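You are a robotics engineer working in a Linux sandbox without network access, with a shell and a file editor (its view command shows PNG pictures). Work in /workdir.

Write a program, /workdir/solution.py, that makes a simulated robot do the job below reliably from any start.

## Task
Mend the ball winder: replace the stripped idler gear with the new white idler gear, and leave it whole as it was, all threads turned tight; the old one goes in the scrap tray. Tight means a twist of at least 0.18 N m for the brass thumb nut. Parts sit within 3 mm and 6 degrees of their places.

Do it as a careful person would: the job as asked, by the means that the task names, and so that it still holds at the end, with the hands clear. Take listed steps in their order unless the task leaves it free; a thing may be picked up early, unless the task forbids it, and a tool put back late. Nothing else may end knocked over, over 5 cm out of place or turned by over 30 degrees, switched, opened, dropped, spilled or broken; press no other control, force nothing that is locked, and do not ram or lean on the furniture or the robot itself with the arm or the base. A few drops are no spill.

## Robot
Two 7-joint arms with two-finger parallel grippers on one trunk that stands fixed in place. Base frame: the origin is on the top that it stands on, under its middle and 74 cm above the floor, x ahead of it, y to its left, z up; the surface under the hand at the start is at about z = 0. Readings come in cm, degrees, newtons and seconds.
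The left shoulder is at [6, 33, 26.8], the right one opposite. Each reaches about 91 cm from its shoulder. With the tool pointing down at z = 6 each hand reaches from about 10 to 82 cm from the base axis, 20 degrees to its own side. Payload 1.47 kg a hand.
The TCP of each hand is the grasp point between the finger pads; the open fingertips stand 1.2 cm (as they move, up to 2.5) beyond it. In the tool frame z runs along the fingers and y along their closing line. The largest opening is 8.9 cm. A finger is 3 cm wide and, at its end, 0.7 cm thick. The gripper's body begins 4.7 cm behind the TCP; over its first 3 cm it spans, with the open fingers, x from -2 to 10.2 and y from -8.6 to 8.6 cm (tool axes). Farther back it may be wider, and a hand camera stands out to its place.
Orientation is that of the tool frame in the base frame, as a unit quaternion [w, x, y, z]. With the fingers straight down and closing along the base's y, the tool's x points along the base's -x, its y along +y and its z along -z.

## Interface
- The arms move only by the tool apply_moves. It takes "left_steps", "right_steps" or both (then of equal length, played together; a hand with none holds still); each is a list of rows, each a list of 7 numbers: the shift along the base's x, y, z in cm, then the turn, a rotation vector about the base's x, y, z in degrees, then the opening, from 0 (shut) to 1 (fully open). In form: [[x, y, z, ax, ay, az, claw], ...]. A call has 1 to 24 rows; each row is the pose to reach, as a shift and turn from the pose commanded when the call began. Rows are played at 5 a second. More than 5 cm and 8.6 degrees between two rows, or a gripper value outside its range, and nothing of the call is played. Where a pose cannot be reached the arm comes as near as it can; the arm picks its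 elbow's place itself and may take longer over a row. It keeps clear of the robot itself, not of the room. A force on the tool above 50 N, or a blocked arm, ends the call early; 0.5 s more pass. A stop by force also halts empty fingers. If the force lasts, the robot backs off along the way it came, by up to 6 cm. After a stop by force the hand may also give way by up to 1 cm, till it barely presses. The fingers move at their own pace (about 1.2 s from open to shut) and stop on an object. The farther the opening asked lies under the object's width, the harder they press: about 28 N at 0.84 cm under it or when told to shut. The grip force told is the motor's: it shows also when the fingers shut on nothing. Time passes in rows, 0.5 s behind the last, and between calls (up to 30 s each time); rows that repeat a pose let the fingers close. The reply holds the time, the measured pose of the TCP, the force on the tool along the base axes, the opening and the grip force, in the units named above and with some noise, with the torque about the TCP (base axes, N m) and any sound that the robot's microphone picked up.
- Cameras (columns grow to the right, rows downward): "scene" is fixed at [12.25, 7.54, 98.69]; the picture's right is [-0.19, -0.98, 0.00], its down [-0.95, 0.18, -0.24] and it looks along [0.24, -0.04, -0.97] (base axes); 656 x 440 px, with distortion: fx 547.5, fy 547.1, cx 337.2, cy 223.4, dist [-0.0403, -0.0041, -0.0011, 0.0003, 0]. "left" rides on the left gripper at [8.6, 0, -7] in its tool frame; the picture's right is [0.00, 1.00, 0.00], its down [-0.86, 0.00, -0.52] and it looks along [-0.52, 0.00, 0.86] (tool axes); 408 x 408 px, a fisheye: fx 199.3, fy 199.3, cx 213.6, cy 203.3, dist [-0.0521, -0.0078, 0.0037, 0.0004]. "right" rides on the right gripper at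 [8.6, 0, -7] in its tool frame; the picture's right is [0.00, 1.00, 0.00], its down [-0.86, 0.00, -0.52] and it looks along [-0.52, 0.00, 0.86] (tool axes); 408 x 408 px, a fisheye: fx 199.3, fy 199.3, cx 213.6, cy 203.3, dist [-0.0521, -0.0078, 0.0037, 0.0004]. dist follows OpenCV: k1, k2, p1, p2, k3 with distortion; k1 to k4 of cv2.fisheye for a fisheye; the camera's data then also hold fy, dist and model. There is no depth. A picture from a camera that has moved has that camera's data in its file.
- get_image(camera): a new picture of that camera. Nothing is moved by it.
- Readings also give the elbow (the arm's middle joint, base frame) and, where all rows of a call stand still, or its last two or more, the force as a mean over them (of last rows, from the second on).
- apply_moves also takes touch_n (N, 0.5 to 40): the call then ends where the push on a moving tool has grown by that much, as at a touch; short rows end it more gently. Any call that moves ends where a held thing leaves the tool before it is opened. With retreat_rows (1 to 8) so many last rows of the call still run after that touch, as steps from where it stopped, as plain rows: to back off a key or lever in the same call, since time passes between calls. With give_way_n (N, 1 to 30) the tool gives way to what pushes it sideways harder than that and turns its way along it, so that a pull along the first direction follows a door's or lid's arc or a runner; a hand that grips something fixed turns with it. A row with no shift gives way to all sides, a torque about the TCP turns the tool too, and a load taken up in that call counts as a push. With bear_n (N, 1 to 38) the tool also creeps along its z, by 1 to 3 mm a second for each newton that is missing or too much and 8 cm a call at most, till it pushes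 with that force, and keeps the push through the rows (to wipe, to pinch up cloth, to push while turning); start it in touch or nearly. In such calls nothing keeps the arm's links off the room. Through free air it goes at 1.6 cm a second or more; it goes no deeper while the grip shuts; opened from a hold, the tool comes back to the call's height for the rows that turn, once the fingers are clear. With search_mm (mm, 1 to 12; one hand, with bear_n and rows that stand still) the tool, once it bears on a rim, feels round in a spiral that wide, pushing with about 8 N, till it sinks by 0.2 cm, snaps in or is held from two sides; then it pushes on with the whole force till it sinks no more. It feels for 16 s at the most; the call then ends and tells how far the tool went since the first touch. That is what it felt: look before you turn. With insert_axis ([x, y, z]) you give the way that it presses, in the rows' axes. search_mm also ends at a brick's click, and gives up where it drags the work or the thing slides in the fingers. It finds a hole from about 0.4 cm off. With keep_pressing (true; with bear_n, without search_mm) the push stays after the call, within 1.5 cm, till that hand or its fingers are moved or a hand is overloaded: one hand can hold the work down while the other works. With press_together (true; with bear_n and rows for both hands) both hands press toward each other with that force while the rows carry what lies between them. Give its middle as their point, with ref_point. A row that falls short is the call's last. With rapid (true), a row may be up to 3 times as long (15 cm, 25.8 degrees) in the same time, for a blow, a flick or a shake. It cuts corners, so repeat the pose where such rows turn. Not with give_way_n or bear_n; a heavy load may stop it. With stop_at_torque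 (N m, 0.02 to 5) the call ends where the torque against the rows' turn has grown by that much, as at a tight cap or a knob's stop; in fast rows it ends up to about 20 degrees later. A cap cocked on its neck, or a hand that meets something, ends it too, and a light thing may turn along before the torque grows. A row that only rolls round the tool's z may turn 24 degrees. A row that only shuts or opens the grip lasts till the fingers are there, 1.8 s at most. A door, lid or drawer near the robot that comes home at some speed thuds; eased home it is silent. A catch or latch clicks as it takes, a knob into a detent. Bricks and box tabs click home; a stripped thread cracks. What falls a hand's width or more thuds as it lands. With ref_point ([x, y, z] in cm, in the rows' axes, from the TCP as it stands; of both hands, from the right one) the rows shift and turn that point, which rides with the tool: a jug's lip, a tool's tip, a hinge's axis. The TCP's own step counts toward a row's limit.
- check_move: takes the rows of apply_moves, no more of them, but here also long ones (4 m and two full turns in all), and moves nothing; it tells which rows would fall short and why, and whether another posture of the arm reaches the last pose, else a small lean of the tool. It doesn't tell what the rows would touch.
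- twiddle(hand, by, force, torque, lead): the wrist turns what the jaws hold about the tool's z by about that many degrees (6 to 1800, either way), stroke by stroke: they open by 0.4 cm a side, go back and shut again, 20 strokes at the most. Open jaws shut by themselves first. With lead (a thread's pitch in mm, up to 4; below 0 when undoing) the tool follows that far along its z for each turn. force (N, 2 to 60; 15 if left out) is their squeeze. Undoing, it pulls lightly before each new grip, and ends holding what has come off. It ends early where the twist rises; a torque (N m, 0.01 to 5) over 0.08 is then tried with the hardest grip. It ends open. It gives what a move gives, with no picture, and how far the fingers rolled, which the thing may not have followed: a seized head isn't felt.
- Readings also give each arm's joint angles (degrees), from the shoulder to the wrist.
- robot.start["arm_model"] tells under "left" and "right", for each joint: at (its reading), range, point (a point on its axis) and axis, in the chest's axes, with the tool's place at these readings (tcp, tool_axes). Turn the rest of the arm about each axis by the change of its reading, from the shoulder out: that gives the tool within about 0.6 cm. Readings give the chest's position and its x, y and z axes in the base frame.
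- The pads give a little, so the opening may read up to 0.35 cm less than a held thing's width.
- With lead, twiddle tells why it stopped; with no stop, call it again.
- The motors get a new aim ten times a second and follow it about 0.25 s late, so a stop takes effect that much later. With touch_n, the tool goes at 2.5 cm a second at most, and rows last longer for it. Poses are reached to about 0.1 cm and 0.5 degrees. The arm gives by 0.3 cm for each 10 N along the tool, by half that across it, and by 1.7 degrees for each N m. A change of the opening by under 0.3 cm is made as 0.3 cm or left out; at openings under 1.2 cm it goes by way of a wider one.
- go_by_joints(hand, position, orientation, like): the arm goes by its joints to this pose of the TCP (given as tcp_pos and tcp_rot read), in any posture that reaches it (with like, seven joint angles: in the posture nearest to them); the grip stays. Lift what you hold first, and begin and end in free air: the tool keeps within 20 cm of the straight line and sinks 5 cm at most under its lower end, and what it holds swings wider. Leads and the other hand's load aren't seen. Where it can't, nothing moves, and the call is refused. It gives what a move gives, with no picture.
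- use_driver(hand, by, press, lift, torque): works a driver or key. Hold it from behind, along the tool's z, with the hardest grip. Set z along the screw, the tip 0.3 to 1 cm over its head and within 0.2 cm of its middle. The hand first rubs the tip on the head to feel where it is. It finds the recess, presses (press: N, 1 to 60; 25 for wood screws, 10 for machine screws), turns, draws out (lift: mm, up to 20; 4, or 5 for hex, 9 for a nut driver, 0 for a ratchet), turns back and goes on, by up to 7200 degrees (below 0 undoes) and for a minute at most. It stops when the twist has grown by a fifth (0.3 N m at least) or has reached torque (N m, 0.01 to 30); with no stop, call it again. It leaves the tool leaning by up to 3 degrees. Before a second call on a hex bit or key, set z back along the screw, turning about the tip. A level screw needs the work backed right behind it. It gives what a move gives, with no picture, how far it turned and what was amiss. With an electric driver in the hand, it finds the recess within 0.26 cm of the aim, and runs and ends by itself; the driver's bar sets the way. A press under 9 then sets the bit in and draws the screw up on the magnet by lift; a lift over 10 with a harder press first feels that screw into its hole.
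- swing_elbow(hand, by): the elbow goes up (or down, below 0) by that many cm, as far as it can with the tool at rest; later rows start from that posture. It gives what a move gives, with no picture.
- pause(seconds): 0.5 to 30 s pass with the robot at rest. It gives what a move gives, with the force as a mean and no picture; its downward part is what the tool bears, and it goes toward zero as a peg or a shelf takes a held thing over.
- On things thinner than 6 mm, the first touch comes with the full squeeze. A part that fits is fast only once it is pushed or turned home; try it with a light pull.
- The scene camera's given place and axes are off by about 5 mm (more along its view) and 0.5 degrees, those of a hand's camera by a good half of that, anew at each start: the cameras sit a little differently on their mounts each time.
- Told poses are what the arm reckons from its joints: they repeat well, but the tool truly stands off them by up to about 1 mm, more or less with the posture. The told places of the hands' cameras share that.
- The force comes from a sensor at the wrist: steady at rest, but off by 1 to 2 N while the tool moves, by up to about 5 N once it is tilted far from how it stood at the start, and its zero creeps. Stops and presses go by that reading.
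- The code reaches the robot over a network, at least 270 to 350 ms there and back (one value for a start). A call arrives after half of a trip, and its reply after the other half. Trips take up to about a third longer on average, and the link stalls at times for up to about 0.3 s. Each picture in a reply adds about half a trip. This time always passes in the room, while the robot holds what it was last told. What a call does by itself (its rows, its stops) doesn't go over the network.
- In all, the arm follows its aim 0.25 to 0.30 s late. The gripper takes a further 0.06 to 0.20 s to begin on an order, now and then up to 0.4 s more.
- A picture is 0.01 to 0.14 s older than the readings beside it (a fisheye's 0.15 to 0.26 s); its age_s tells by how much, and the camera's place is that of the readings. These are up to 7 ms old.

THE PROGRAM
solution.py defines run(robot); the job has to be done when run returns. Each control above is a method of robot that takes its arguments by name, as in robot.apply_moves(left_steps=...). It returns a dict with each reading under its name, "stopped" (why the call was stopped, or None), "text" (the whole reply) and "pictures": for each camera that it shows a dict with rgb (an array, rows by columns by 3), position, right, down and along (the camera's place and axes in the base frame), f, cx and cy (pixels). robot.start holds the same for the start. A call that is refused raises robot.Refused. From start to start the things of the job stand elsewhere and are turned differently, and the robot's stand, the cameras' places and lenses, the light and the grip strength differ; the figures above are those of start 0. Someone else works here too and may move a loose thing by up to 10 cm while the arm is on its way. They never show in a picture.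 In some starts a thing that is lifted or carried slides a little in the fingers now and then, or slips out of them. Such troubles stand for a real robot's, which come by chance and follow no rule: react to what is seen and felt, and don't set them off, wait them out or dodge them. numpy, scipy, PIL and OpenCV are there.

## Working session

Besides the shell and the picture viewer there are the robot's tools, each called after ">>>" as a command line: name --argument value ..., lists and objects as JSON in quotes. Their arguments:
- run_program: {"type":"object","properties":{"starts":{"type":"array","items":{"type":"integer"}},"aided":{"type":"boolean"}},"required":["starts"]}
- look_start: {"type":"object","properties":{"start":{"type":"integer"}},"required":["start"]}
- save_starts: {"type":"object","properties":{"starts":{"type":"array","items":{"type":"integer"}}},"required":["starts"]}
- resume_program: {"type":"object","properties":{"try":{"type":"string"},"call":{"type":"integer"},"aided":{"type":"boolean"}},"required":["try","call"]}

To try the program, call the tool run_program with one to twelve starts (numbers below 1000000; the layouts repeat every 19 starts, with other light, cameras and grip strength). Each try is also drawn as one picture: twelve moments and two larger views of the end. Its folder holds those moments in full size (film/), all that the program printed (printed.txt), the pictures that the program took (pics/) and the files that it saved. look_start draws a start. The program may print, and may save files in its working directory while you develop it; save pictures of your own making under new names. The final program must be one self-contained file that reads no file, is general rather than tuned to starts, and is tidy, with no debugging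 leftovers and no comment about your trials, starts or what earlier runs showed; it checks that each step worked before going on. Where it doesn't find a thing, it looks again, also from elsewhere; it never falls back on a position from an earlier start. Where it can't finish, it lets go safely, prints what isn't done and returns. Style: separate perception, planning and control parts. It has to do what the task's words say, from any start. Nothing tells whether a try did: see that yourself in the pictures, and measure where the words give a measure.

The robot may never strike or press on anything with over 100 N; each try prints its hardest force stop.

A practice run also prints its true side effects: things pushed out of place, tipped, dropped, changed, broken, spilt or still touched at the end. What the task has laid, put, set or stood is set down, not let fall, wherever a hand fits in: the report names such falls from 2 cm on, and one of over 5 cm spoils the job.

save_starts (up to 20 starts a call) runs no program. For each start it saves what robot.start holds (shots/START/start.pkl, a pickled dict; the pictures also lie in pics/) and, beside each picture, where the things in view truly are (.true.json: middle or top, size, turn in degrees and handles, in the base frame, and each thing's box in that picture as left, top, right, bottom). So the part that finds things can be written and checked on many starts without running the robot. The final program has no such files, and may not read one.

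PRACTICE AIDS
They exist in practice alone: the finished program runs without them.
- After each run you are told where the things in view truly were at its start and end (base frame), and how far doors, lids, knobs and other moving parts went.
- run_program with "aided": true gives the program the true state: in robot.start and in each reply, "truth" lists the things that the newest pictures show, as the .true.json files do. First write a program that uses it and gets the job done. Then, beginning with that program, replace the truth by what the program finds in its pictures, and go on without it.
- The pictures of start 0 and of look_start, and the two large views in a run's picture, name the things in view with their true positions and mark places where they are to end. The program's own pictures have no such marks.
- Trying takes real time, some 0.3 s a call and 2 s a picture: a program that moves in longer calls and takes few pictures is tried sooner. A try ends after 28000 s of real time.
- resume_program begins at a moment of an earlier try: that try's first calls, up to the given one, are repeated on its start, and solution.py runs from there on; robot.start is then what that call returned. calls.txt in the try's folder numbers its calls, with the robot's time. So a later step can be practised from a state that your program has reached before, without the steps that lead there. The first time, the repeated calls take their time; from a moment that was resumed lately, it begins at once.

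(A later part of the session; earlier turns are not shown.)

```bash
cd /workdir && cat src/55_planner.py src/50_plan.py
```

```text
# ----------------------------------------------------------------------------
# Planning: grips, places and ways
# ----------------------------------------------------------------------------

WRIST_BEHIND, WRIST_ASIDE = 24.7, 7.6
ARM_SPAN = (14.5, 62.0)
WRIST_ROOM = 135.0
TRUNK_FRONT = 16.0
SHOULDER_ROOM = 21.0
OTHER_SHOULDER_ROOM = 25.0
BACKDROP_HEIGHT = 28.0
HEADROOM = 1.3


class Planner:
    """Plans for the hand at one shoulder."""

    def __init__(self, scene, shoulder):
        self.scene = scene
        self.shoulder = shoulder

    # Reach and room

    def bearing(self, point):
        return heading(point - self.shoulder)

    def distance(self, point):
        return norm((point - self.shoulder)[:2])

    def reaches(self, tool, slack=0.0):
        """Whether the arm can hold the tool there; with slack, it may come that much nearer to the robot itself."""
        axis = tool.R[:, 2]
        wrist = tool.p - WRIST_BEHIND * axis
        way = wrist - self.shoulder
        along = way @ axis
        stretch = math.hypot(along, norm(way - along * axis) - WRIST_ASIDE)
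        return (ARM_SPAN[0] < stretch < ARM_SPAN[1] and min(tool.p[0], wrist[0]) + slack > TRUNK_FRONT
                and self.distance(wrist) + slack > SHOULDER_ROOM
                and self.distance(wrist * (1, -1, 1)) > OTHER_SHOULDER_ROOM
                and abs(wrap(tool.facing - self.bearing(tool.p))) < WRIST_ROOM)

    def covers(self, point):
        """Whether the hand can work from above at a point."""
        return all(self.reaches(Pose(at_height(point, z), downward(self.bearing(point)))) for z in (3.5, 14))

    def backdrop(self):
        """A wall for the leaflet and whatever else stands behind the board."""
        board = self.scene.board.pose
        if board is None:
            return np.zeros((0, 3))
        x, y = np.meshgrid(span(45, 0.4), BOARD[0].y1 + np.arange(1, 15, 0.4))
        return board(np.c_[x.ravel(), y.ravel(), np.full(x.size, BACKDROP_HEIGHT)])

    def terrain(self, margin, *without, extra=()):
        bodies = [*(thing.bulk for thing in self.scene.things(*without)), *extra]
        return Terrain([*(body.cloud() for body in bodies), self.backdrop()], margin)

    def travel_height(self, start, end, turn, opening, held=None, grip=None):
        """The least height of the TCP at which hand and load pass over everything."""
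        cloud = hand_cloud(round(opening, 1))
        if held:
            cloud = np.r_[cloud, held.bulk.at(grip).cloud(0.8)]
        terrain = self.terrain(1.0, held)
        count = 2 + int(norm(end.p - start.p) + swept_angle(start, end, turn) / 5)
        clouds = [between(start, end, turn, share).level_with(0)(cloud) for share in np.linspace(0, 1, count)]
        return HEADROOM + max(max(-terrain.clearance(points), BOARD_TOP + 0.5 - points[:, 2].min()) for points in clouds)

    def lookout(self, point, facing, height):
        """The pose nearest to one over the point that the hand can take."""
        wall, cloud = Terrain([self.backdrop()], 1.5), hand_cloud(FULL_OPENING)
        for spot in nearest_first(Pose(point), 60, 60, 2, point):
            bearing = self.bearing(spot)
            aside = np.clip(wrap(facing - bearing), 10 - WRIST_ROOM, WRIST_ROOM - 10)
            tool = Pose(at_height(spot, height), downward(bearing + aside))
            if self.reaches(tool) and wall.clearance(tool(cloud)) > 0:
                return tool
        return self.home()

    def home(self):
        """A pose in free air straight ahead of the shoulder."""
        return Pose(at_height(self.shoulder + (27, 0, 0), 33), downward(0))

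    def resting(self):
        """A pose out of the other hand's way."""
        point = np.array([30.0, math.copysign(55, self.shoulder[1]), 33.0])
        return Pose(point, downward(self.bearing(point)))

    # Grips

    def side(self, part):
        """Which way round the plain grip takes a part, so that the wrist has room at its seat."""
        return 0 if abs(wrap(self.scene.seat_of(part).yaw - self.bearing(self.scene.base.pose.p))) < 100 else 180

    def plain_tool(self, part, pose):
        return Pose(pose.p + part.hold * UP, downward(pose.yaw + self.side(part)))

    def grip_on(self, part, tool):
        """The pose of a held part in the tool frame; a round one counts as turned with the tool."""
        grip = tool.inverse() @ part.pose
        return grip if part.period else grip @ Pose(R=about_z(heading(grip.R[1]) + 90 + self.side(part)))

    def grasp(self, part):
        """The plain grip on a standing part, or None if it lies over or there is no room for the hand."""
        if part.seated:
            return Grasp(self.plain_tool(part, part.pose), part.width, part.gap)
        if part.pose.tilt > 8:
            return None
        along = self.scene.seat_of(part).yaw
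        yaws = [part.pose.yaw] if part.period else [along + turn for turn in outwards(180, 15)]
        tools = [self.plain_tool(part, Pose(part.pose.p, about_z(yaw))) for yaw in yaws]
        for margin, gap in ((1.0, part.gap), (0.5, part.gap), (0.25, part.width + 1.0)):
            terrain = self.terrain(margin, part)
            for tool in filter(self.reaches, tools):
                if terrain.clearance(tool(hand_cloud(gap, 0.45))) > 0.1:
                    return Grasp(tool, part.width, gap)
        return None

    def slanted_grasps(self, part):
        """Grips on a part as it lies, one for each attitude of the tool; those that stand it up best come first."""
        shifts = np.array([(x, 0, z) for x in span(1.8, 0.3) for z in np.arange(-0.3, 2.2, 0.15)])
        options = []
        for pinch, sense, lean in itertools.product(pinches(part), (1, -1), LEANS):
            line, width = sense * pinch.line, pinch.width
            down = unit(line * line[2] - UP)
            attitude = np.c_[np.cross(line, down), line, down] @ rotation([0, lean, 0])
            tool = Pose(pinch.middle - fingertip(width) * attitude[:, 2], attitude)
            if not self.reaches(tool, slack=7):
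                continue
            corners = tool(np.r_[hand_corners(width), hand_corners(width + 1.2)])
            room = np.min(corners[:, 2] - self.scene.floor(corners, -0.5)) + shifts @ attitude[2]
            bites = pinch.bites(tool, shifts)
            costs = stances(part, tool.inverse() @ part.pose, width, shifts)[1].min(axis=1)
            costs += pinch.cost + 0.3 * abs(lean) + 20 * abs(line[2]) - 40 * np.minimum(bites, 1.1)
            costs += 4 * np.linalg.norm(tool(shifts + fingertip(width) * UP) - part.pose([0, 0, part.waist]), axis=1)
            usable = (room > 0.15) & (bites > 0.35) & np.isfinite(costs)
            options += [(cost, tool, shift, width) for cost, shift in zip(costs[usable], shifts[usable])]
        terrain, used = self.terrain(0.25, part), set()
        passed = np.concatenate([part.body.cloud(0.6) - depth * UP for depth in (0, 0.8, 1.6, 3, 5)])
        for _, unshifted, shift, width in sorted(options, key=lambda option: option[0]):
            tool, gap = unshifted @ Pose(shift), width + 1.2
            if (unshifted not in used and terrain.clearance(tool(hand_cloud(gap, 0.45))) > 0.15
                    and not Body(hand_solids(gap), tool).holds(passed, 0.15).any()):
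                used.add(unshifted)
                yield Grasp(tool, width, gap, plain=False)

    def dragging(self, part):
        """The shut fingers on top of a hemmed-in part and the shift that draws it into the open, or None."""
        cloud, hand = part.body.cloud(0.4), hand_cloud(0, 0.45)
        top = cloud[cloud[:, 2] > cloud[:, 2].max() - 0.1].mean(axis=0)
        tight, wide = (self.terrain(margin, part) for margin in (0.25, 2.5))
        tools = [Pose(top + fingertip(0) * UP, downward(self.bearing(top) + turn)) for turn in outwards(120, 30)]
        for shift in nearest_first(Pose(), 9, 9, 1, np.zeros(3)):
            moved = cloud + shift
            if (norm(shift) > 2 and wide.bare(moved).all() and self.scene.on_board(moved, 1).all()
                    and tight.clearance(swept(cloud + 0.8 * unit(shift), shift)) > -0.3):
                for tool in filter(self.reaches, tools):
                    if tight.clearance(swept(tool(hand), shift)) > 0.1:
                        return tool, shift
        return None

    def obstacle(self, part):
        """A loose part that is in the way of this one or of the hand at its seat."""
        seat = self.scene.seat_of(part)
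        cloud = np.r_[self.plain_tool(part, seat)(hand_cloud(part.gap)), part.shape.at(seat).cloud(0.8)]
        others = self.scene.loose_parts(part)
        return next((other for other in others if Terrain([other.body.cloud()], 0.5).clearance(cloud) < 0.2), None)

    # Places

    def scrapping(self, part, grip):
        """The tool's pose that stands the held part on the floor of the tray, or None."""
        floor = Pose(self.scene.tray.pose.p + TRAY_FLOOR * UP, self.scene.seat_of(part).R)
        terrain, cloud = self.terrain(0.5, part, self.scene.tray), hand_cloud(part.gap)
        tools = (floor.upright(turn) @ grip.inverse() for turn in outwards(180, 30))
        return next((tool for tool in tools if self.reaches(tool) and terrain.clearance(tool(cloud)) > 0.2), None)

    def parkings(self, part, grip, grasp, near, taker):
        """Poses of the tool that leave the held part where the taker can get it again; the best first."""
        cover, base = self.scene.cover, self.scene.base.pose
        if cover.seated:
            plain = self.grasp(cover)
            cover_grip = self.grip_on(cover, plain.tool)
            for tool in itertools.islice(self.free_places(cover, cover_grip, plain, base.p, self, held=part), 1):
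                yield from self.free_places(part, grip, grasp, near, taker, kept=[(cover, tool @ cover_grip)])
        yield from self.free_places(part, grip, grasp, near, taker)

    def free_places(self, part, grip, grasp, near, taker, held=None, kept=()):
        """The nearest free spot of the board for each attitude of the tool; kept are places saved for others."""
        scene = self.scene
        extra = [other.shape.at(pose) for other, pose in kept]
        tight, wide = (self.terrain(margin, part, held, extra=extra) for margin in (1.0, 2.5))
        visits = [*kept, *((other, other.pose) for other in scene.loose_parts(part, held)),
                  *((other, scene.seat_of(other)) for other in (scene.cover, scene.new_gear)),
                  (scene.old_gear, scene.tray.pose)]
        hands = [self.plain_tool(other, pose if other.period else Pose(pose.p, scene.base.pose.R))
                 (hand_cloud(other.gap)) for other, pose in visits]
        ceiling = Terrain([cloud * (1, 1, -1) for cloud in hands], 1.5)
        own, hand, present = part.shape.cloud(0.8), hand_cloud(grasp.gap), part.pose @ grip.inverse()

        def suits(tool):
            pose = tool @ grip
            cloud = pose(own)
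            if not (self.reaches(tool) and scene.on_board(cloud, 1.5).all() and wide.bare(cloud).all()):
                return False
            if pose.tilt < part.steady:
                later = [taker.plain_tool(part, pose.upright())]
            else:
                later = [Pose(tool.p, downward(tool.facing, lean)) for lean in (-35, 60)]
            return (ceiling.clearance(cloud * (1, 1, -1)) > 0.5 and all(map(taker.reaches, later))
                    and all(tight.clearance(visit(hand)) > 0.5 for visit in (tool, *later)))

        spots = nearest_first(scene.base.pose, 32, 20, 1, near)
        spots = spots[scene.on_board(spots, 2.5) & wide.bare(spots)]
        along = self.plain_tool(part, scene.seat_of(part)).facing
        leans, (costs,), (heights,) = stances(part, grip, grasp.width, np.zeros((1, 3)))

        def nearest(lean, height):
            for turn in (0, 90, -90, 45, -45, 180):
                attitude = downward((along if grasp.plain else present.facing) + turn, lean)
                offset = at_height(attitude @ grip.p, -BOARD_TOP - height)
                tools = (Pose(at_height(spot, 0) - offset, attitude) for spot in spots)
                yield from itertools.islice(filter(suits, tools), 1)

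        for _, lean, height in sorted(option for option in zip(costs, leans, heights) if option[0] < np.inf):
            found = nearest(lean, height)
            yield from found if grasp.plain else sorted(found, key=lambda tool: effort(present, tool))


# ----------------------------------------------------------------------------
# Planning: the hand and the room it needs
# ----------------------------------------------------------------------------

GRIPPER_BODY = Block(-2, 10.2, -8.6, 8.6, -9, -4.7)
WRIST = (Round(-30, -9, 5.5), Round(-30, -21, 6, x=-7.6))
LEANS = np.arange(-40, 61, 5)
LONGEST_DROP = 0.7
HEAD_OVER = 105.0  # the tilt beyond which a part laid on its side may tip onto its head


@dataclass
class Grasp:
    """Where the tool closes, on what width and from what opening. A plain one serves for fitting the part."""
    tool: Pose
    width: float
    gap: float
    plain: bool = True


@functools.cache
def hand_cloud(opening, spacing=0.9):
    """Points all through the hand, in the tool frame."""
    fingers = [fill(solid, spacing) for solid in hand_solids(opening)[1:]]
    return np.concatenate([*fingers, fill(GRIPPER_BODY, 0.9), *(fill(solid, 1.5) for solid in WRIST)])


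@functools.cache
def hand_corners(opening):
    return Body((*hand_solids(opening)[1:], GRIPPER_BODY, *WRIST), Pose()).corners()


class Terrain:
    """The height of the given points over each spot of the table, widened by a margin."""
    CELL = 0.25
    CORNER = np.array([-20.0, -110.0])
    SHAPE = (480, 880)

    def __init__(self, clouds, margin):
        heights = np.full(self.SHAPE, -99.0, np.float32)
        for cloud in clouds:
            np.maximum.at(heights, self.cells(cloud), cloud[:, 2])
        size = 2 * round(margin / self.CELL) + 1
        self.heights = cv2.dilate(heights, cv2.getStructuringElement(cv2.MORPH_ELLIPSE, (size, size)))

    def cells(self, points):
        index = np.round((points[:, :2] - self.CORNER) / self.CELL).astype(int)
        return tuple(np.clip(index, 0, np.array(self.SHAPE) - 1).T)

    def bare(self, points):
        """Which of the points have nothing over or under them."""
        return self.heights[self.cells(points)] < -90

    def clearance(self, points):
        """How far the points stay above it."""
        return float(np.min(points[:, 2] - self.heights[self.cells(points)]))


def between(start, end, turn, share):
    """A pose on the straight way from start to end, on which the tool turns so far about the vertical."""
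    rest = rotation_vector(about_z(-turn) @ end.R @ start.R.T)
    return Pose(start.p + share * (end.p - start.p), about_z(share * turn) @ rotation(share * rest) @ start.R)


def swept(points, shift):
    return np.concatenate([points + share * shift for share in np.linspace(0, 1, 12)])


def swept_angle(start, end, turn):
    return math.hypot(turn, norm(rotation_vector(about_z(-turn) @ end.R @ start.R.T)))


def effort(start, end):
    return norm(end.p - start.p) + 0.1 * abs(wrap(end.facing - start.facing))


def alike(a, b, distance=1.5, angle=20):
    """Whether two poses lie close together, seen from above."""
    return norm((a.p - b.p)[:2]) < distance and norm(rotation_vector(a.R @ b.R.T)) < angle


@dataclass
class Pinch:
    """A line along which the jaws can close, and the points at which each may meet the part."""
    line: np.ndarray
    contacts: np.ndarray
    cost: float = 0.0

    @property
    def middle(self):
        return self.contacts.mean(axis=(0, 1))

    @property
    def across(self):
        return np.diff(self.contacts.mean(axis=1), axis=0)[0]

    @property
    def width(self):
        return round(abs(float(self.across @ self.line)), 1)

    def bites(self, tool, shifts):
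        """How far inside the edges of the pads the contacts lie, for each shift of the tool along its axes."""
        x, _, z = np.moveaxis(tool.inverse()(self.contacts) - shifts[:, None, None], -1, 0)
        return np.minimum(1.5 - np.abs(x), fingertip(self.width) - z).max(axis=2).min(axis=1)


def outer_pinch(points, line, cost):
    """The pinch on the outermost of the points, between which the part may yet turn."""
    along = points @ line
    sides = along < along.min() + 0.05, along > along.max() - 0.05
    return Pinch(line, np.array([[points[side].mean(axis=0)] for side in sides]), cost)


def pinches(part):
    """The ways in which the jaws can close on a part as it lies."""
    pose = part.pose
    band = np.linspace(*part.band, 5)[:, None] * pose.R[:, 2]

    def square(middle, line):
        return Pinch(line, np.array([middle + band + side * part.width / 2 * line for side in (-1, 1)]))

    if part.solids is COVER:
        sections = [pose([(x, y, z) for y in (-2.7, 2.7) for z in (0, 1.55)]) for x in span(6, 2)]
        return [*(square(pose([x, 0, 0]), pose.R[:, 1]) for x in span(6, 2)),
                *(outer_pinch(section, pose.R @ rotation([roll, 0, 0])[:, 1], 20)
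                  for section in sections for roll in (-24, -16, -8, 8, 16, 24))]
    level = [about_z(turn)[:, 0] for turn in range(0, 180, 15)]
    if 15 < pose.tilt < 165:
        lines = [rotation(pose.R[:, 2] * turn) @ unit(np.cross(UP, pose.R[:, 2])) for turn in span(20, 20)]
    else:
        lines = [pose.R @ line for line in level]
    found = [square(pose.p, line) for line in lines]
    if part.solids is CRANK:
        ends = pose([[(1.58, 0, z) for z in (1.6, 1.9, 2.2)], [(-4.37, y, 2.07) for y in (-0.3, 0, 0.3)]])
        found += [Pinch(pose.R @ about_z(turn)[:, 0], ends, 10) for turn in span(10, 10)]
    lines = level + [pose.R[:, 2]] * (60 < pose.tilt < 120)
    outer = [outer_pinch(part.body.corners(), line, 200) for line in lines]
    return found + [pinch for pinch in outer if pinch.width > 0.85 * norm(pinch.across)]


def stances(part, grip, width, shifts):
    """The leans of the tool with which it may bring a held part down to a floor.

    Gives the leans, and their costs and the tool's heights for each shift of the tool against the part.
    A part that cannot be stood up is best laid on its side, from where the next grip can stand it up.
    """
    axis = grip.R[:, 2]
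    leans = np.r_[np.clip(math.degrees(math.atan2(axis[0], -axis[2])), LEANS[0], LEANS[-1]), LEANS]
    ups = np.c_[np.sin(np.radians(leans)), np.zeros(len(leans)), -np.cos(np.radians(leans))]
    tilts = np.degrees(np.arccos(np.clip(ups @ axis, -1, 1)))
    depths = shifts @ ups.T - (np.r_[part.shape.at(grip).corners(), [grip.p]] @ ups.T).min(axis=0)
    drops = np.maximum(0.1 - (hand_corners(width) @ ups.T).min(axis=0) - depths, 0)
    lying = 100 + np.abs(tilts - 90) + 5 * np.maximum(tilts - HEAD_OVER, 0)
    costs = np.where(tilts < part.steady, tilts, lying) + 20 * drops + 0.2 * np.abs(leans)
    return leans, np.where(drops < LONGEST_DROP, costs, np.inf), depths + drops
```

```bash
cd /workdir && cat src/60_arm.py src/65_hand.py
```

```text
# ----------------------------------------------------------------------------
# Control: one arm
# ----------------------------------------------------------------------------

ROWS_PER_CALL = 20
TURN_PER_ROW = 8.0
ROLL_PER_ROW = 23.9


class Setback(Exception):
    """A step did not work and may be tried again."""


class OutOfReach(Setback):
    """The arm has come to the end of a joint, or up against the robot itself."""


def step_between(start, end):
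    return np.r_[end.p - start.p, rotation_vector(end.R @ start.R.T)]


class Arm:
    """Moves of one arm, by poses in the base frame."""

    def __init__(self, robot, side):
        self.robot, self.side = robot, side
        self.reply, self.stuck = robot.start, False
        self.posture = [*self.reading("joint angles")[:6].tolist(), 0.0]
        self.claw = min(1.0, self.opening / FULL_OPENING)
        model = robot.start["arm_model"][side]
        self.shoulder = np.array(model["point"][0], float) + robot.start["chest position"]
        self.wrist_sense = -np.sign(np.dot(model["axis"][6], model["tool_axes"][2]))

    def reading(self, name):
        return np.array(self.reply[f"{self.side}_{name}"], float)

    @property
    def pose(self):
        return Pose(self.reading("tcp_pos"), Rotation.from_quat(np.roll(self.reading("tcp_rot"), -1)).as_matrix())

    @property
    def opening(self):
        return float(self.reading("opening"))

    @property
    def wrist(self):
        """The last joint's angle, counted as the tool turns about the vertical."""
        return self.wrist_sense * self.reading("joint angles")[6]

    def heard(self, sound):
        return any(line.startswith("heard") and sound in line for line in self.reply["text"].splitlines())

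    def view(self, mount, picture=None):
        picture = picture or self.robot.get_image(camera=self.side)["pictures"][self.side]
        return View(picture, Body(hand_solids(round(self.opening, 1)), self.pose), mount)

    def rows(self, steps):
        return {f"{self.side}_steps": [[*map(float, step), self.claw] for step in steps]}

    def can_reach(self, target):
        """Whether the arm gets to the target by way of a pose above it."""
        steps = [step_between(self.pose, pose) for pose in (target.raised(9), target)]
        return "short" not in self.robot.check_move(**self.rows(steps))["text"]

    def play(self, steps, **options):
        """Plays rows of a shift and a turn. Tells whether they ran to their end."""
        self.reply = self.robot.apply_moves(**self.rows(steps), **options)
        self.stuck = any(words in self.reply["text"] for words in ("out of reach", "arm near the robot"))
        if self.stuck:
            raise OutOfReach("the hand cannot reach its aim")
        return not self.reply["stopped"]

    def turn_to(self, target):
        """The turn about the vertical that brings the tool to the target and keeps the wrist in range."""
        swing = wrap(heading(target.p - self.shoulder) - heading(self.pose.p - self.shoulder))
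        turn = wrap(target.facing - self.pose.facing)
        return min((turn - 360, turn, turn + 360), key=lambda way: abs(self.wrist + way - swing))

    def move(self, target, pace=4.0, turn=None, **options):
        """Goes straight to the target at pace cm a row. Tells whether it got there."""
        start = self.pose
        turn = wrap(target.facing - start.facing) if turn is None else turn
        count = max(1, math.ceil(max(norm(target.p - start.p) / pace, swept_angle(start, target, turn) / TURN_PER_ROW)))
        poses = [between(start, target, turn, i / count) for i in range(count + 1)]
        for first in range(0, count, ROWS_PER_CALL):
            origin, *rest = poses[first:first + 1 + ROWS_PER_CALL]
            if not self.play([step_between(origin, pose) for pose in rest], **options):
                return False
        return True

    def screw(self, angle, rise=0.0, **options):
        """Turns the tool about its own axis, counter-clockwise from above, while it rises."""
        count = max(1, math.ceil(abs(angle) / ROLL_PER_ROW))
        axis = -self.pose.R[:, 2]
        return self.play([np.r_[axis * rise, axis * angle] * (i + 1) / count for i in range(count)], **options)

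    def stay(self, rows, **options):
        return self.play([np.zeros(6)] * rows, **options)

    def aim_opening(self, opening):
        """The fingers go there with the next move."""
        self.claw = min(1.0, opening / FULL_OPENING)

    def set_opening(self, opening):
        self.aim_opening(opening)
        self.stay(2)

    def twiddle(self, **options):
        self.reply = self.robot.twiddle(hand=self.side, **options)
        self.aim_opening(self.opening)

    def unfold(self, target):
        """Goes to the target by its joints, into the posture in which it began."""
        orientation = np.roll(Rotation.from_matrix(target.R).as_quat(), 1)
        self.stuck = False
        self.reply = self.robot.go_by_joints(hand=self.side, position=target.p.tolist(),
                                             orientation=orientation.tolist(), like=self.posture)

    def right_elbow(self):
        """Brings an elbow that has strayed to one side back over the arm, where the wrist has most room."""
        across = unit(np.cross(UP, self.pose.p - self.shoulder))
        if self.pose.tilt > 170 and abs(across @ (self.reading("elbow") - self.shoulder)) > 17:
            self.reply = self.robot.swing_elbow(hand=self.side, by=25)


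# ----------------------------------------------------------------------------
# Control: a hand that looks, takes and puts down
# ----------------------------------------------------------------------------

LOOK_HEIGHT = 12.0
SURVEY_HEIGHT = 18.5
CLEAR_HEIGHT = 28.0


class Hand:
    """One arm with its camera, and what it holds."""

    def __init__(self, arm, scene):
        self.arm, self.scene = arm, scene
        self.planner = Planner(scene, arm.shoulder)
        self.mount, self.oriented = None, False
        self.held = self.grasp = self.grip = None
        self.misses = []

    # Moving

    def check_hold(self):
        part = self.held
        if part:
            part.pose = self.arm.pose @ self.grip
            if self.arm.opening < 0.8:
                self.held, part.lost, part.pose = None, True, part.pose.level_with(BOARD_TOP)
                raise Setback(f"the {part.name} slipped out of the fingers")

    def move(self, target, **options):
        try:
            arrived = self.arm.move(target, **options)
        except OutOfReach:
            self.misses.append(target)
            raise
        if not arrived and self.held:
            self.arm.stay(4)
        self.check_hold()
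        if not arrived and "touch_n" not in options:
            self.oriented = False
            raise Setback("the hand was stopped on its way")
        return arrived

    def feel_to(self, target, pace=0.3, force=3.0):
        """Moves gently till the target or a touch. Tells whether it got there."""
        return self.move(target, pace=pace, touch_n=force)

    def bear(self, force, rows, **options):
        self.arm.stay(rows, bear_n=force, **options)
        self.check_hold()

    def rise(self, height):
        if self.arm.pose.p[2] < height - 0.2:
            self.move(self.arm.pose.level_with(height), pace=1.5)

    def travel(self, target):
        """Goes towards the target; on a longer way the tool stays upright."""
        start = self.arm.pose
        if not alike(start, target, 4.0):
            for end in (start, target):
                if end.tilt < 170:
                    self.pass_over(self.planner.lookout(end.p, end.facing, max(end.p[2], LOOK_HEIGHT)))
        self.pass_over(target)

    def pass_over(self, target):
        """Goes to the target, or as far down towards it as is safe unseen, over all that is in the way."""
        arm = self.arm
        turn = arm.turn_to(target)
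        opening = max(arm.opening, arm.claw * FULL_OPENING)
        height = self.planner.travel_height(arm.pose, target, turn, opening, self.held, self.grip)
        self.rise(height)
        arm.right_elbow()
        self.move(target.level_with(max(height, target.p[2])), pace=3.0, turn=turn)
        arm.right_elbow()
        height = max(self.planner.travel_height(target, target, 0, opening, self.held, self.grip), target.p[2])
        if arm.pose.p[2] > height + 0.3:
            self.move(target.level_with(height), pace=1.5)

    def get_free(self):
        """Opens fingers that are shut but carry nothing, and brings an arm that is stuck back into free air."""
        arm = self.arm
        stuck = arm.stuck
        if not self.held and not arm.claw:
            arm.set_opening(arm.opening + 1.6)
        if stuck:
            home = self.planner.home()
            for distance in (0, 4, 4):
                with contextlib.suppress(OutOfReach):
                    self.feel_to(arm.pose.shifted(distance * unit(home.p - arm.pose.p)), pace=0.5)
                    self.rise(CLEAR_HEIGHT)
                if arm.pose.p[2] > SURVEY_HEIGHT - 2:
                    return arm.unfold(home)

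    def untried(self, tool):
        return not any(alike(tool, miss, 3.0, 12) for miss in self.misses)

    def rest(self):
        target = self.planner.resting()
        if not alike(self.arm.pose, target):
            self.rise(SURVEY_HEIGHT)
            self.travel(target)

    # Looking

    def look(self):
        self.check_hold()
        view = self.arm.view(self.mount or Pose())
        self.scene.judge_light(view)
        return view

    def look_at(self, point, facing, height=SURVEY_HEIGHT):
        if not self.held:
            self.arm.aim_opening(FULL_OPENING)
        with contextlib.suppress(OutOfReach):
            self.travel(self.planner.lookout(point, facing, height))
        return self.look()

    def look_round(self, point, height, ahead=None, aside=120):
        """Views of a point from three sides."""
        ahead = self.planner.bearing(point) if ahead is None else ahead
        first = math.copysign(aside, self.arm.wrist)
        return [self.look_at(point, ahead + turn, height) for turn in (first, 0, -first)]

    def survey(self):
        """Measures the winder from three sides, and with it the place of the camera."""
        scene, base = self.scene, self.scene.base.pose
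        self.rise(SURVEY_HEIGHT)
        ahead = min((base.yaw - 90, base.yaw + 90), key=lambda way: abs(wrap(way - self.planner.bearing(base.p))))
        views = self.look_round(base.p, SURVEY_HEIGHT, ahead, 90)
        if not scene.survey(views):
            scene.find_winder(views)
            raise Setback("the winder does not look as it should")
        self.mount, self.oriented = self.mount or views[0].mount, True
        for view in views:
            scene.track_all(view, self.held)
        return views

    def follow(self, thing, view):
        """Measures a thing anew; one that is not to be seen near its place counts as lost."""
        if thing in self.scene.winder():
            if not self.scene.follow_winder(view):
                self.oriented = False
                raise Setback("the winder is not where it stood")
        elif not self.scene.track(thing, view):
            thing.lost = True
            raise Setback(f"the {thing.name} is not where it stood")

    def doubt(self, part):
        """Has a part looked for from all sides before it is tried again."""
        if part.seated:
            self.oriented = False
        else:
            part.lost = True

    def find_standing(self, thing, spot):
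        """Looks from two sides for a thing that stands on the board near a spot."""
        return any(self.scene.search(thing, self.look_at(spot, self.planner.bearing(spot) + turn), spot, 22)
                   for turn in (70, -70))

    def find_fallen(self, part, spot):
        """Looks for a part that may lie any way up near a spot."""
        self.rise(SURVEY_HEIGHT)
        wide_views = self.look_round(spot, SURVEY_HEIGHT)
        size = np.ptp(part.shape.corners(), axis=0)[1:].max()
        for patch in self.scene.patches(part, wide_views, spot)[:3]:
            near_views = self.look_round(patch, max(LOOK_HEIGHT - 1, patch[2] + size / 2 + 5))
            if self.scene.locate(part, patch, wide_views, near_views):
                for view in wide_views:
                    self.scene.track_all(view, part)
                return True
        return False

    # Taking

    def reach_from_above(self, part, grasp):
        """Brings the open fingers round a standing part, measuring it on the way."""
        arm, planner = self.arm, self.planner
        for trial in range(4):
            hover = grasp.tool
            arm.aim_opening(grasp.gap)
            self.travel(hover.level_with(max(LOOK_HEIGHT, hover.p[2] + 4)))
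            view = self.look()
            self.follow(part, view)
            self.scene.track_all(view, part)
            grasp = planner.grasp(part)
            if not grasp:
                raise Setback(f"there is no room for the fingers at the {part.name}")
            if not alike(grasp.tool, hover):
                continue
            arm.aim_opening(grasp.gap)
            self.move(grasp.tool.level_with(arm.pose.p[2]))
            seen = part.pose
            if self.feel_to(grasp.tool, pace=0.5, force=4.0) and (self.sees_between_fingers(part) or trial > 1):
                self.move(Pose(part.pose.p + part.hold * UP, about_z(part.pose.yaw - seen.yaw) @ grasp.tool.R))
                return grasp
            self.rise(grasp.tool.p[2] + 5)
        self.doubt(part)
        raise Setback(f"the fingers do not get round the {part.name}")

    def sees_between_fingers(self, part):
        return self.scene.follow_winder(self.look()) if part.seated else self.scene.confirm(part, self.look())

    def reach_aslant(self, part):
        """Brings the open fingers round a part that lies over or stands in a tight place."""
        self.straighten(part.pose.p)
        untried = (grasp for grasp in self.planner.slanted_grasps(part) if self.untried(grasp.tool))
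        grasp = next((grasp for grasp in itertools.islice(untried, 60) if self.arm.can_reach(grasp.tool)), None)
        if not grasp:
            self.misses, part.lost = [], True
            self.drag(part)
            raise Setback(f"the fingers cannot get at the {part.name} where it lay")
        self.misses.append(grasp.tool)
        self.arm.aim_opening(grasp.gap)
        self.travel(grasp.tool.raised(2.0))
        if not self.feel_to(grasp.tool, pace=0.15, force=4.0):
            self.rise(grasp.tool.p[2] + 5)
            part.lost = True
            raise Setback(f"the fingers do not get round the {part.name}")
        return grasp

    def drag(self, part):
        """Draws a part into the open with the tips of the shut fingers, if there is a way."""
        way = self.planner.dragging(part)
        if way:
            tool, shift = way
            self.arm.set_opening(0)
            self.travel(tool.raised(1.0))
            if not self.feel_to(tool.raised(-0.6), pace=0.1, force=2.0):
                self.move(self.arm.pose.shifted(shift), pace=0.4, bear_n=3)
            self.rise(LOOK_HEIGHT)

    def straighten(self, point):
        """Stands the tool upright over a point, with the wrist in the middle of its range."""
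        self.travel(self.planner.lookout(point, self.planner.bearing(point), LOOK_HEIGHT))

    def close_on(self, part, grasp):
        self.arm.set_opening(0)
        excess = self.arm.opening - grasp.width
        if excess > 0.45 or excess < (-0.45 if grasp.plain else -0.45 * grasp.width):
            self.arm.set_opening(grasp.gap)
            self.doubt(part)
            raise Setback(f"the fingers missed the {part.name}")

    def take_hold(self, part, grasp):
        self.held, self.grasp, self.grip = part, grasp, self.planner.grip_on(part, self.arm.pose)
        self.misses = []
        part.seated = False
        self.check_hold()

    def lift_out(self):
        """Draws the held part straight up, till it is clear of its pins or of what it lay on."""
        part, scene, start = self.held, self.scene, self.arm.pose
        on_pins = scene.on_pins(part)
        height = scene.seat_of(part).p[2] + part.entry - part.pose.p[2] if on_pins else 1.0
        if not self.feel_to(start.raised(height), force=14):
            self.move(start, pace=0.5)
            part.seated, part.lost = on_pins, not on_pins
            scene.put_winder(scene.base.pose)
            self.release()
            raise Setback(f"the {part.name} does not come off")

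    # Putting down

    def check_grip(self, view):
        self.held.pose = self.scene.pose_in_hand(self.held, view)
        self.grip = self.arm.pose.inverse() @ self.held.pose

    def release(self):
        self.held = None
        self.arm.set_opening(self.grasp.width + (1.6 if self.grasp.plain else 1.2))
        self.move(self.arm.pose.raised(4.0), pace=1.0)

    def set_down(self, plan, holder=None):
        """Sets the held part down where plan() puts the tool, after a look at the place."""
        part, tool = self.held, plan()
        for _ in range(5):
            if not tool:
                break
            hover = tool
            self.travel(hover.raised(3.0))
            view = self.look()
            self.check_grip(view)
            if holder:
                self.follow(holder, view)
            self.scene.track_all(view, part, holder)
            tool = plan()
            if tool and alike(tool, hover):
                return self.lower(tool)
        raise Setback(f"there is no room for the {part.name}")

    def lower(self, tool):
        part = self.held
        self.move(tool.level_with(self.arm.pose.p[2]))
        self.feel_to(tool.raised(0.6), pace=0.5)
        pace = 0.2 if self.grasp.plain else 0.09
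        amiss = self.feel_to(tool.raised(-1.2), pace=pace) or self.arm.pose.p[2] > tool.p[2] + 1.5
        if amiss and len(self.misses) < 2:
            self.misses.append(tool)
            self.rise(self.arm.pose.p[2] + 3)
            self.oriented = False
            raise Setback(f"the {part.name} did not meet its place")
        part.pose = tool @ self.grip
        self.release()

    def park(self, taker=None):
        """Leaves the held part on a free spot of the board. Tells whether it was seen standing there."""
        part, planner, taker = self.held, self.planner, (taker or self).planner
        if not self.grasp.plain:
            self.straighten(part.pose.p)

        def plan():
            tools = planner.parkings(part, self.grip, self.grasp, part.pose.p, taker)
            return next((tool for tool in itertools.islice(tools, 40)
                         if self.untried(tool) and (self.grasp.plain or self.arm.can_reach(tool))), None)

        self.set_down(plan)
        part.lost, self.misses = True, []
        if self.grasp.plain:
            part.pose = part.pose.upright().level_with(BOARD_TOP)
            part.lost = not self.scene.confirm(part, self.look())
        else:
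            self.straighten(part.pose.p)
        if part.lost:
            self.find_fallen(part, part.pose.p)
        return not part.lost and part.pose.tilt < 1
```

```bash
cd /workdir && cat src/68_fitter.py src/70_job.py
```

```text
# ----------------------------------------------------------------------------
# Control: working on the winder
# ----------------------------------------------------------------------------

STROKE = 11 * ROLL_PER_ROW
THREAD_PITCH = 0.1
LEAD_PER_STROKE = THREAD_PITCH * STROKE / 360
TIGHT_TORQUE = 0.27
SNAP_FORCES = (23, 27, 31)


class Fitter(Hand):
    """A hand that takes the winder's parts off and puts them on."""

    def pick(self, part):
        """Takes a part, from its seat or from wherever it is."""
        grasp = self.planner.grasp(part)
        grasp = self.reach_from_above(part, grasp) if grasp else self.reach_aslant(part)
        if part.seated and part.solids is NUT:
            self.unscrew(part, grasp)
        else:
            self.close_on(part, grasp)
            if grasp.plain and not part.seated:
                self.scene.confirm(part, self.look())
        self.take_hold(part, grasp)
        self.lift_out()

    def fit(self):
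        """Puts the held part on its seat, makes it fast, and looks whether it is home."""
        part = self.held
        self.thread_on()
        if part.solids is NUT:
            self.screw_home()
        else:
            if part.perch:
                self.snap_home()
            else:
                self.ease_off()
            self.leave_seated()
            self.release()
        self.inspect(part)

    def leave_seated(self):
        self.held.seated, self.held = True, None
        self.scene.put_winder(self.scene.base.pose)

    def inspect(self, part):
        for turn in (0, -math.copysign(90, self.arm.wrist)):
            if turn:
                self.travel(self.planner.lookout(part.pose.p, self.arm.pose.facing + turn, self.arm.pose.p[2]))
            view = self.look()
            if self.scene.follow_winder(view, part) and self.scene.sits_home(part, view):
                return
        if part.solids is not NUT:
            part.seated, part.lost = False, True
        raise Setback(f"the {part.name} is not home")

    def seating(self):
        """The tool's pose that holds the part on its seat; for a nut, with the wrist wound up for a stroke."""
        arm, part = self.arm, self.held
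        seat = self.scene.seat_of(part)
        if part.solids is NUT:
            swing = self.planner.bearing(seat.p) - self.planner.bearing(arm.pose.p)
            facing = arm.pose.facing + swing + STROKE / 2 - arm.wrist
            seat = seat.upright(facing - (seat @ self.grip.inverse()).facing)
        return seat @ self.grip.inverse()

    def rests_on_perch(self):
        part = self.held
        return part.pose.p[2] - self.scene.seat_of(part).p[2] < part.perch + 0.3

    def thread_on(self):
        """Lowers the held part over its pins till it rests at its perch."""
        part = self.held
        for _ in range(3):
            self.travel(self.seating().raised(part.entry))
            for near in (False, True):
                if near:
                    self.feel_to(self.seating().raised(part.entry), pace=0.5)
                view = self.look()
                self.check_grip(view)
                if not self.scene.follow_winder(view) and not near:
                    self.survey()
                    self.travel(self.seating().raised(part.entry))
                self.move(self.seating().level_with(self.arm.pose.p[2]))
            self.feel_to(self.seating().raised(-0.6), pace=0.16)
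            self.bear(5, 6 if self.rests_on_perch() else 16, give_way_n=1)
            if not self.rests_on_perch():
                self.bear(8, 4, search_mm=4)
            if self.rests_on_perch():
                return
            self.feel_to(self.seating().raised(part.entry), force=10)
        self.park()
        raise Setback(f"the {part.name} does not go onto its place")

    def ease_off(self):
        self.bear(1, 6, give_way_n=1)

    def snap_home(self):
        """Presses the held part, harder each time, till it is heard to snap in and does not pop out again."""
        for force in SNAP_FORCES:
            self.bear(force, 10, give_way_n=2)
            snapped = self.arm.heard("snap")
            self.ease_off()
            if snapped and not self.arm.heard("pop"):
                return
        raise Setback(f"the {self.held.name} does not snap home")

    def wind_wrist(self, angle):
        self.arm.screw(angle - self.arm.wrist)

    def unscrew(self, nut, grasp):
        """Turns the nut between the open fingers off its stud, stroke by stroke, till a light pull lifts it."""
        arm = self.arm
        for stroke in range(13):
            self.wind_wrist(-STROKE / 2)
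            height = nut.hold + min(stroke * LEAD_PER_STROKE, nut.perch)
            self.move(Pose(nut.pose.p + height * UP, downward(arm.pose.facing)))
            self.close_on(nut, grasp)
            if not arm.screw(STROKE, LEAD_PER_STROKE):
                raise Setback(f"the {nut.name} cannot be turned")
            top = arm.pose
            if stroke >= 6:
                if self.feel_to(top.raised(0.7), pace=0.1, force=4):
                    nut.pose = nut.pose.level_with(arm.pose.p[2] - nut.hold)
                    return
                self.move(top)
            arm.set_opening(nut.width + 1.1)
        raise Setback(f"the {nut.name} does not come off its stud")

    def screw_home(self):
        """Runs the nut that rests on its stud down, stroke by stroke, and tightens it."""
        arm, nut = self.arm, self.held
        self.leave_seated()
        top = at_height(arm.pose.p, nut.pose.p[2] + nut.perch + nut.hold)
        for stroke in range(1, 8):
            self.close_on(nut, self.grasp)
            running = arm.screw(-STROKE, -LEAD_PER_STROKE, stop_at_torque=0.1)
            arm.set_opening(nut.width + 1.1)
            if not running and stroke < 5:
                raise Setback(f"the {nut.name} binds before it is down")
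            self.wind_wrist(STROKE / 2)
            self.move(Pose(top - stroke * LEAD_PER_STROKE * UP, downward(arm.pose.facing)))
            if not running:
                break
        for _ in range(2):
            arm.twiddle(by=540, force=20, torque=TIGHT_TORQUE, lead=10 * THREAD_PITCH)
            if "rose to the torque" in arm.reply["text"]:
                return self.release()
        raise Setback(f"the {nut.name} does not get tight")


# ----------------------------------------------------------------------------
# Control: the job
# ----------------------------------------------------------------------------

ATTEMPTS = 12


class Repair:
    """The steps of the job in their order; each can be taken up again from whatever state a setback left."""

    def __init__(self, robot):
        self.robot = robot
        self.scene = Scene()
        self.hands = [Fitter(Arm(robot, side), self.scene) for side in ("right", "left")]
        self.wide_views = [hand.arm.view(Pose(), robot.start["pictures"][hand.arm.side]) for hand in self.hands]

    def steps(self):
        scene = self.scene
        return [
            ("finding the winder", self.find_winder),
            ("measuring the winder", self.measure_winder),
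            *((f"finding the {thing.name}", self.find, thing) for thing in (scene.new_gear, scene.tray)),
            *((f"taking off the {part.name}", self.take_off, part)
              for part in (scene.cone, scene.crank, *scene.nuts, scene.cover)),
            ("scrapping the stripped gear", self.scrap, scene.old_gear),
            *((f"fitting the {part.name}", self.fit, part)
              for part in (scene.new_gear, scene.cover, *scene.nuts, scene.crank, scene.cone)),
            ("checking the scrap tray", self.check_tray),
        ]

    def run(self):
        steps = self.steps()
        while steps and self.attempt(*steps[0]):
            steps.pop(0)
        for hand in self.hands:
            self.attempt("clearing the hands", self.clear, hand)
        print("Not done: " + "; ".join(step[0] for step in steps) if steps else "The winder is mended.")

    def attempt(self, name, action, *things):
        for _ in range(ATTEMPTS):
            try:
                for hand in self.hands:
                    hand.get_free()
                action(*things)
                return True
            except (Setback, self.robot.Refused) as trouble:
                print(f"While {name}: {trouble}")
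        return False

    # Sharing the work between the hands

    def hand_for(self, point):
        """Of the hands that cover a point, the one nearer to the winder; if none does, the one nearer to it."""
        able = [hand for hand in self.hands if hand.planner.covers(point)]
        aim = self.scene.base.pose.p if able else point
        return min(able or self.hands, key=lambda hand: hand.planner.distance(aim))

    def make_way(self, hand):
        """The other hand puts down what it holds and steps aside."""
        for other in self.hands:
            if other is not hand:
                if other.held:
                    other.park(hand)
                other.rest()

    def use(self, hand):
        self.make_way(hand)
        if not hand.oriented:
            hand.survey()
        return hand

    def hand_at(self, thing):
        return self.use(self.hand_for(thing.pose.p))

    # Finding

    def find_winder(self):
        """Finds the winder in the first pictures, or else from other places high over the board."""
        places = [(hand, y) for hand in self.hands for y in (hand.arm.shoulder[1], hand.arm.shoulder[1] / 2)]
        while not self.scene.find_winder(self.wide_views):
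            if not places:
                raise Setback("the winder is nowhere to be seen")
            hand, y = places.pop(0)
            hand.travel(Pose([36, y, 34], downward(math.copysign(90, y))))
            self.wide_views.append(hand.look())

    def measure_winder(self):
        scene, hand = self.scene, self.hand_for(self.scene.base.pose.p)
        self.make_way(hand)
        views = hand.survey()
        scene.measure_board(self.wide_views)
        for view in (*views, *self.wide_views):
            scene.judge_light(view)
        scene.measure_crank(views)

    def find(self, thing):
        """Finds a thing that stands on the board, and measures it from close by."""
        scene = self.scene
        if not thing.pose:
            any(scene.search(thing, view, scene.base.pose.p, 50, enough=0.5) for view in self.wide_views)
        for spot in scene.search_spots(thing):
            if self.use(self.hand_for(spot)).find_standing(thing, spot):
                return
        raise Setback(f"the {thing.name} is nowhere to be seen")

    def recover(self, wanted):
        """Finds the parts that have slipped or been knocked over; only the wanted one has to turn up."""
        for part in sorted(self.scene.parts, key=lambda part: part is not wanted):
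            if part.lost:
                spots = self.scene.search_spots(part)[:None if part is wanted else 1]
                found = any(self.use(self.hand_for(spot)).find_fallen(part, spot) for spot in spots)
                if part is wanted and not found:
                    raise Setback(f"the {part.name} is nowhere to be seen")
                part.lost = False

    # Taking apart and putting together

    def grab(self, part):
        """Gets the part into either hand, in any grip, and returns that hand."""
        for hand in self.hands:
            if hand.held is part:
                return self.use(hand)
            if hand.held:
                hand.park()
        self.recover(part)
        hand = self.hand_at(part)
        hand.pick(part)
        return hand

    def take(self, part, taker):
        """Gets the part into that hand in the plain grip, standing it up or handing it over on the way."""
        for _ in range(ATTEMPTS):
            hand = self.grab(part)
            if hand is taker and hand.grasp.plain:
                return
            hand.park(taker)
        raise Setback(f"the {part.name} cannot be taken the right way up")

    def take_off(self, part):
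        """Leaves the part standing on a free spot of the board."""
        if part.seated:
            self.make_room(part)
        if not any(self.grab(part).park(self.hand_for(self.scene.base.pose.p)) for _ in range(ATTEMPTS)):
            raise Setback(f"the {part.name} does not stay standing")

    def make_room(self, part):
        obstacle = self.hand_for(self.scene.base.pose.p).planner.obstacle(part)
        if obstacle:
            self.take_off(obstacle)

    def scrap(self, gear):
        """Stands the gear in the tray, unless it has been seen there."""
        scene = self.scene
        for _ in range(ATTEMPTS):
            if scene.tray.lost:
                self.find(scene.tray)
            if gear.lost:
                self.recover(gear)
            if scene.in_tray(gear) and not any(hand.held for hand in self.hands):
                return
            if gear.seated:
                self.make_room(gear)
            hand = self.hand_for(scene.tray.pose.p)
            self.take(gear, hand)
            hand.set_down(lambda: hand.planner.scrapping(gear, hand.grip), holder=scene.tray)
            scene.measure_tray(hand.look())
        raise Setback(f"the {gear.name} does not stay in the tray")

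    def check_tray(self):
        scene = self.scene
        hand = self.hand_at(scene.tray)
        scene.measure_tray(hand.look_at(scene.tray.pose.p, hand.arm.pose.facing, LOOK_HEIGHT))
        self.scrap(scene.old_gear)

    def fit(self, part):
        self.make_room(part)
        hand = self.hand_for(self.scene.base.pose.p)
        self.take(part, hand)
        hand.fit()

    def clear(self, hand):
        if hand.held:
            hand.park()
        hand.rise(CLEAR_HEIGHT)
        hand.rest()


def run(robot):
    Repair(robot).run()
```

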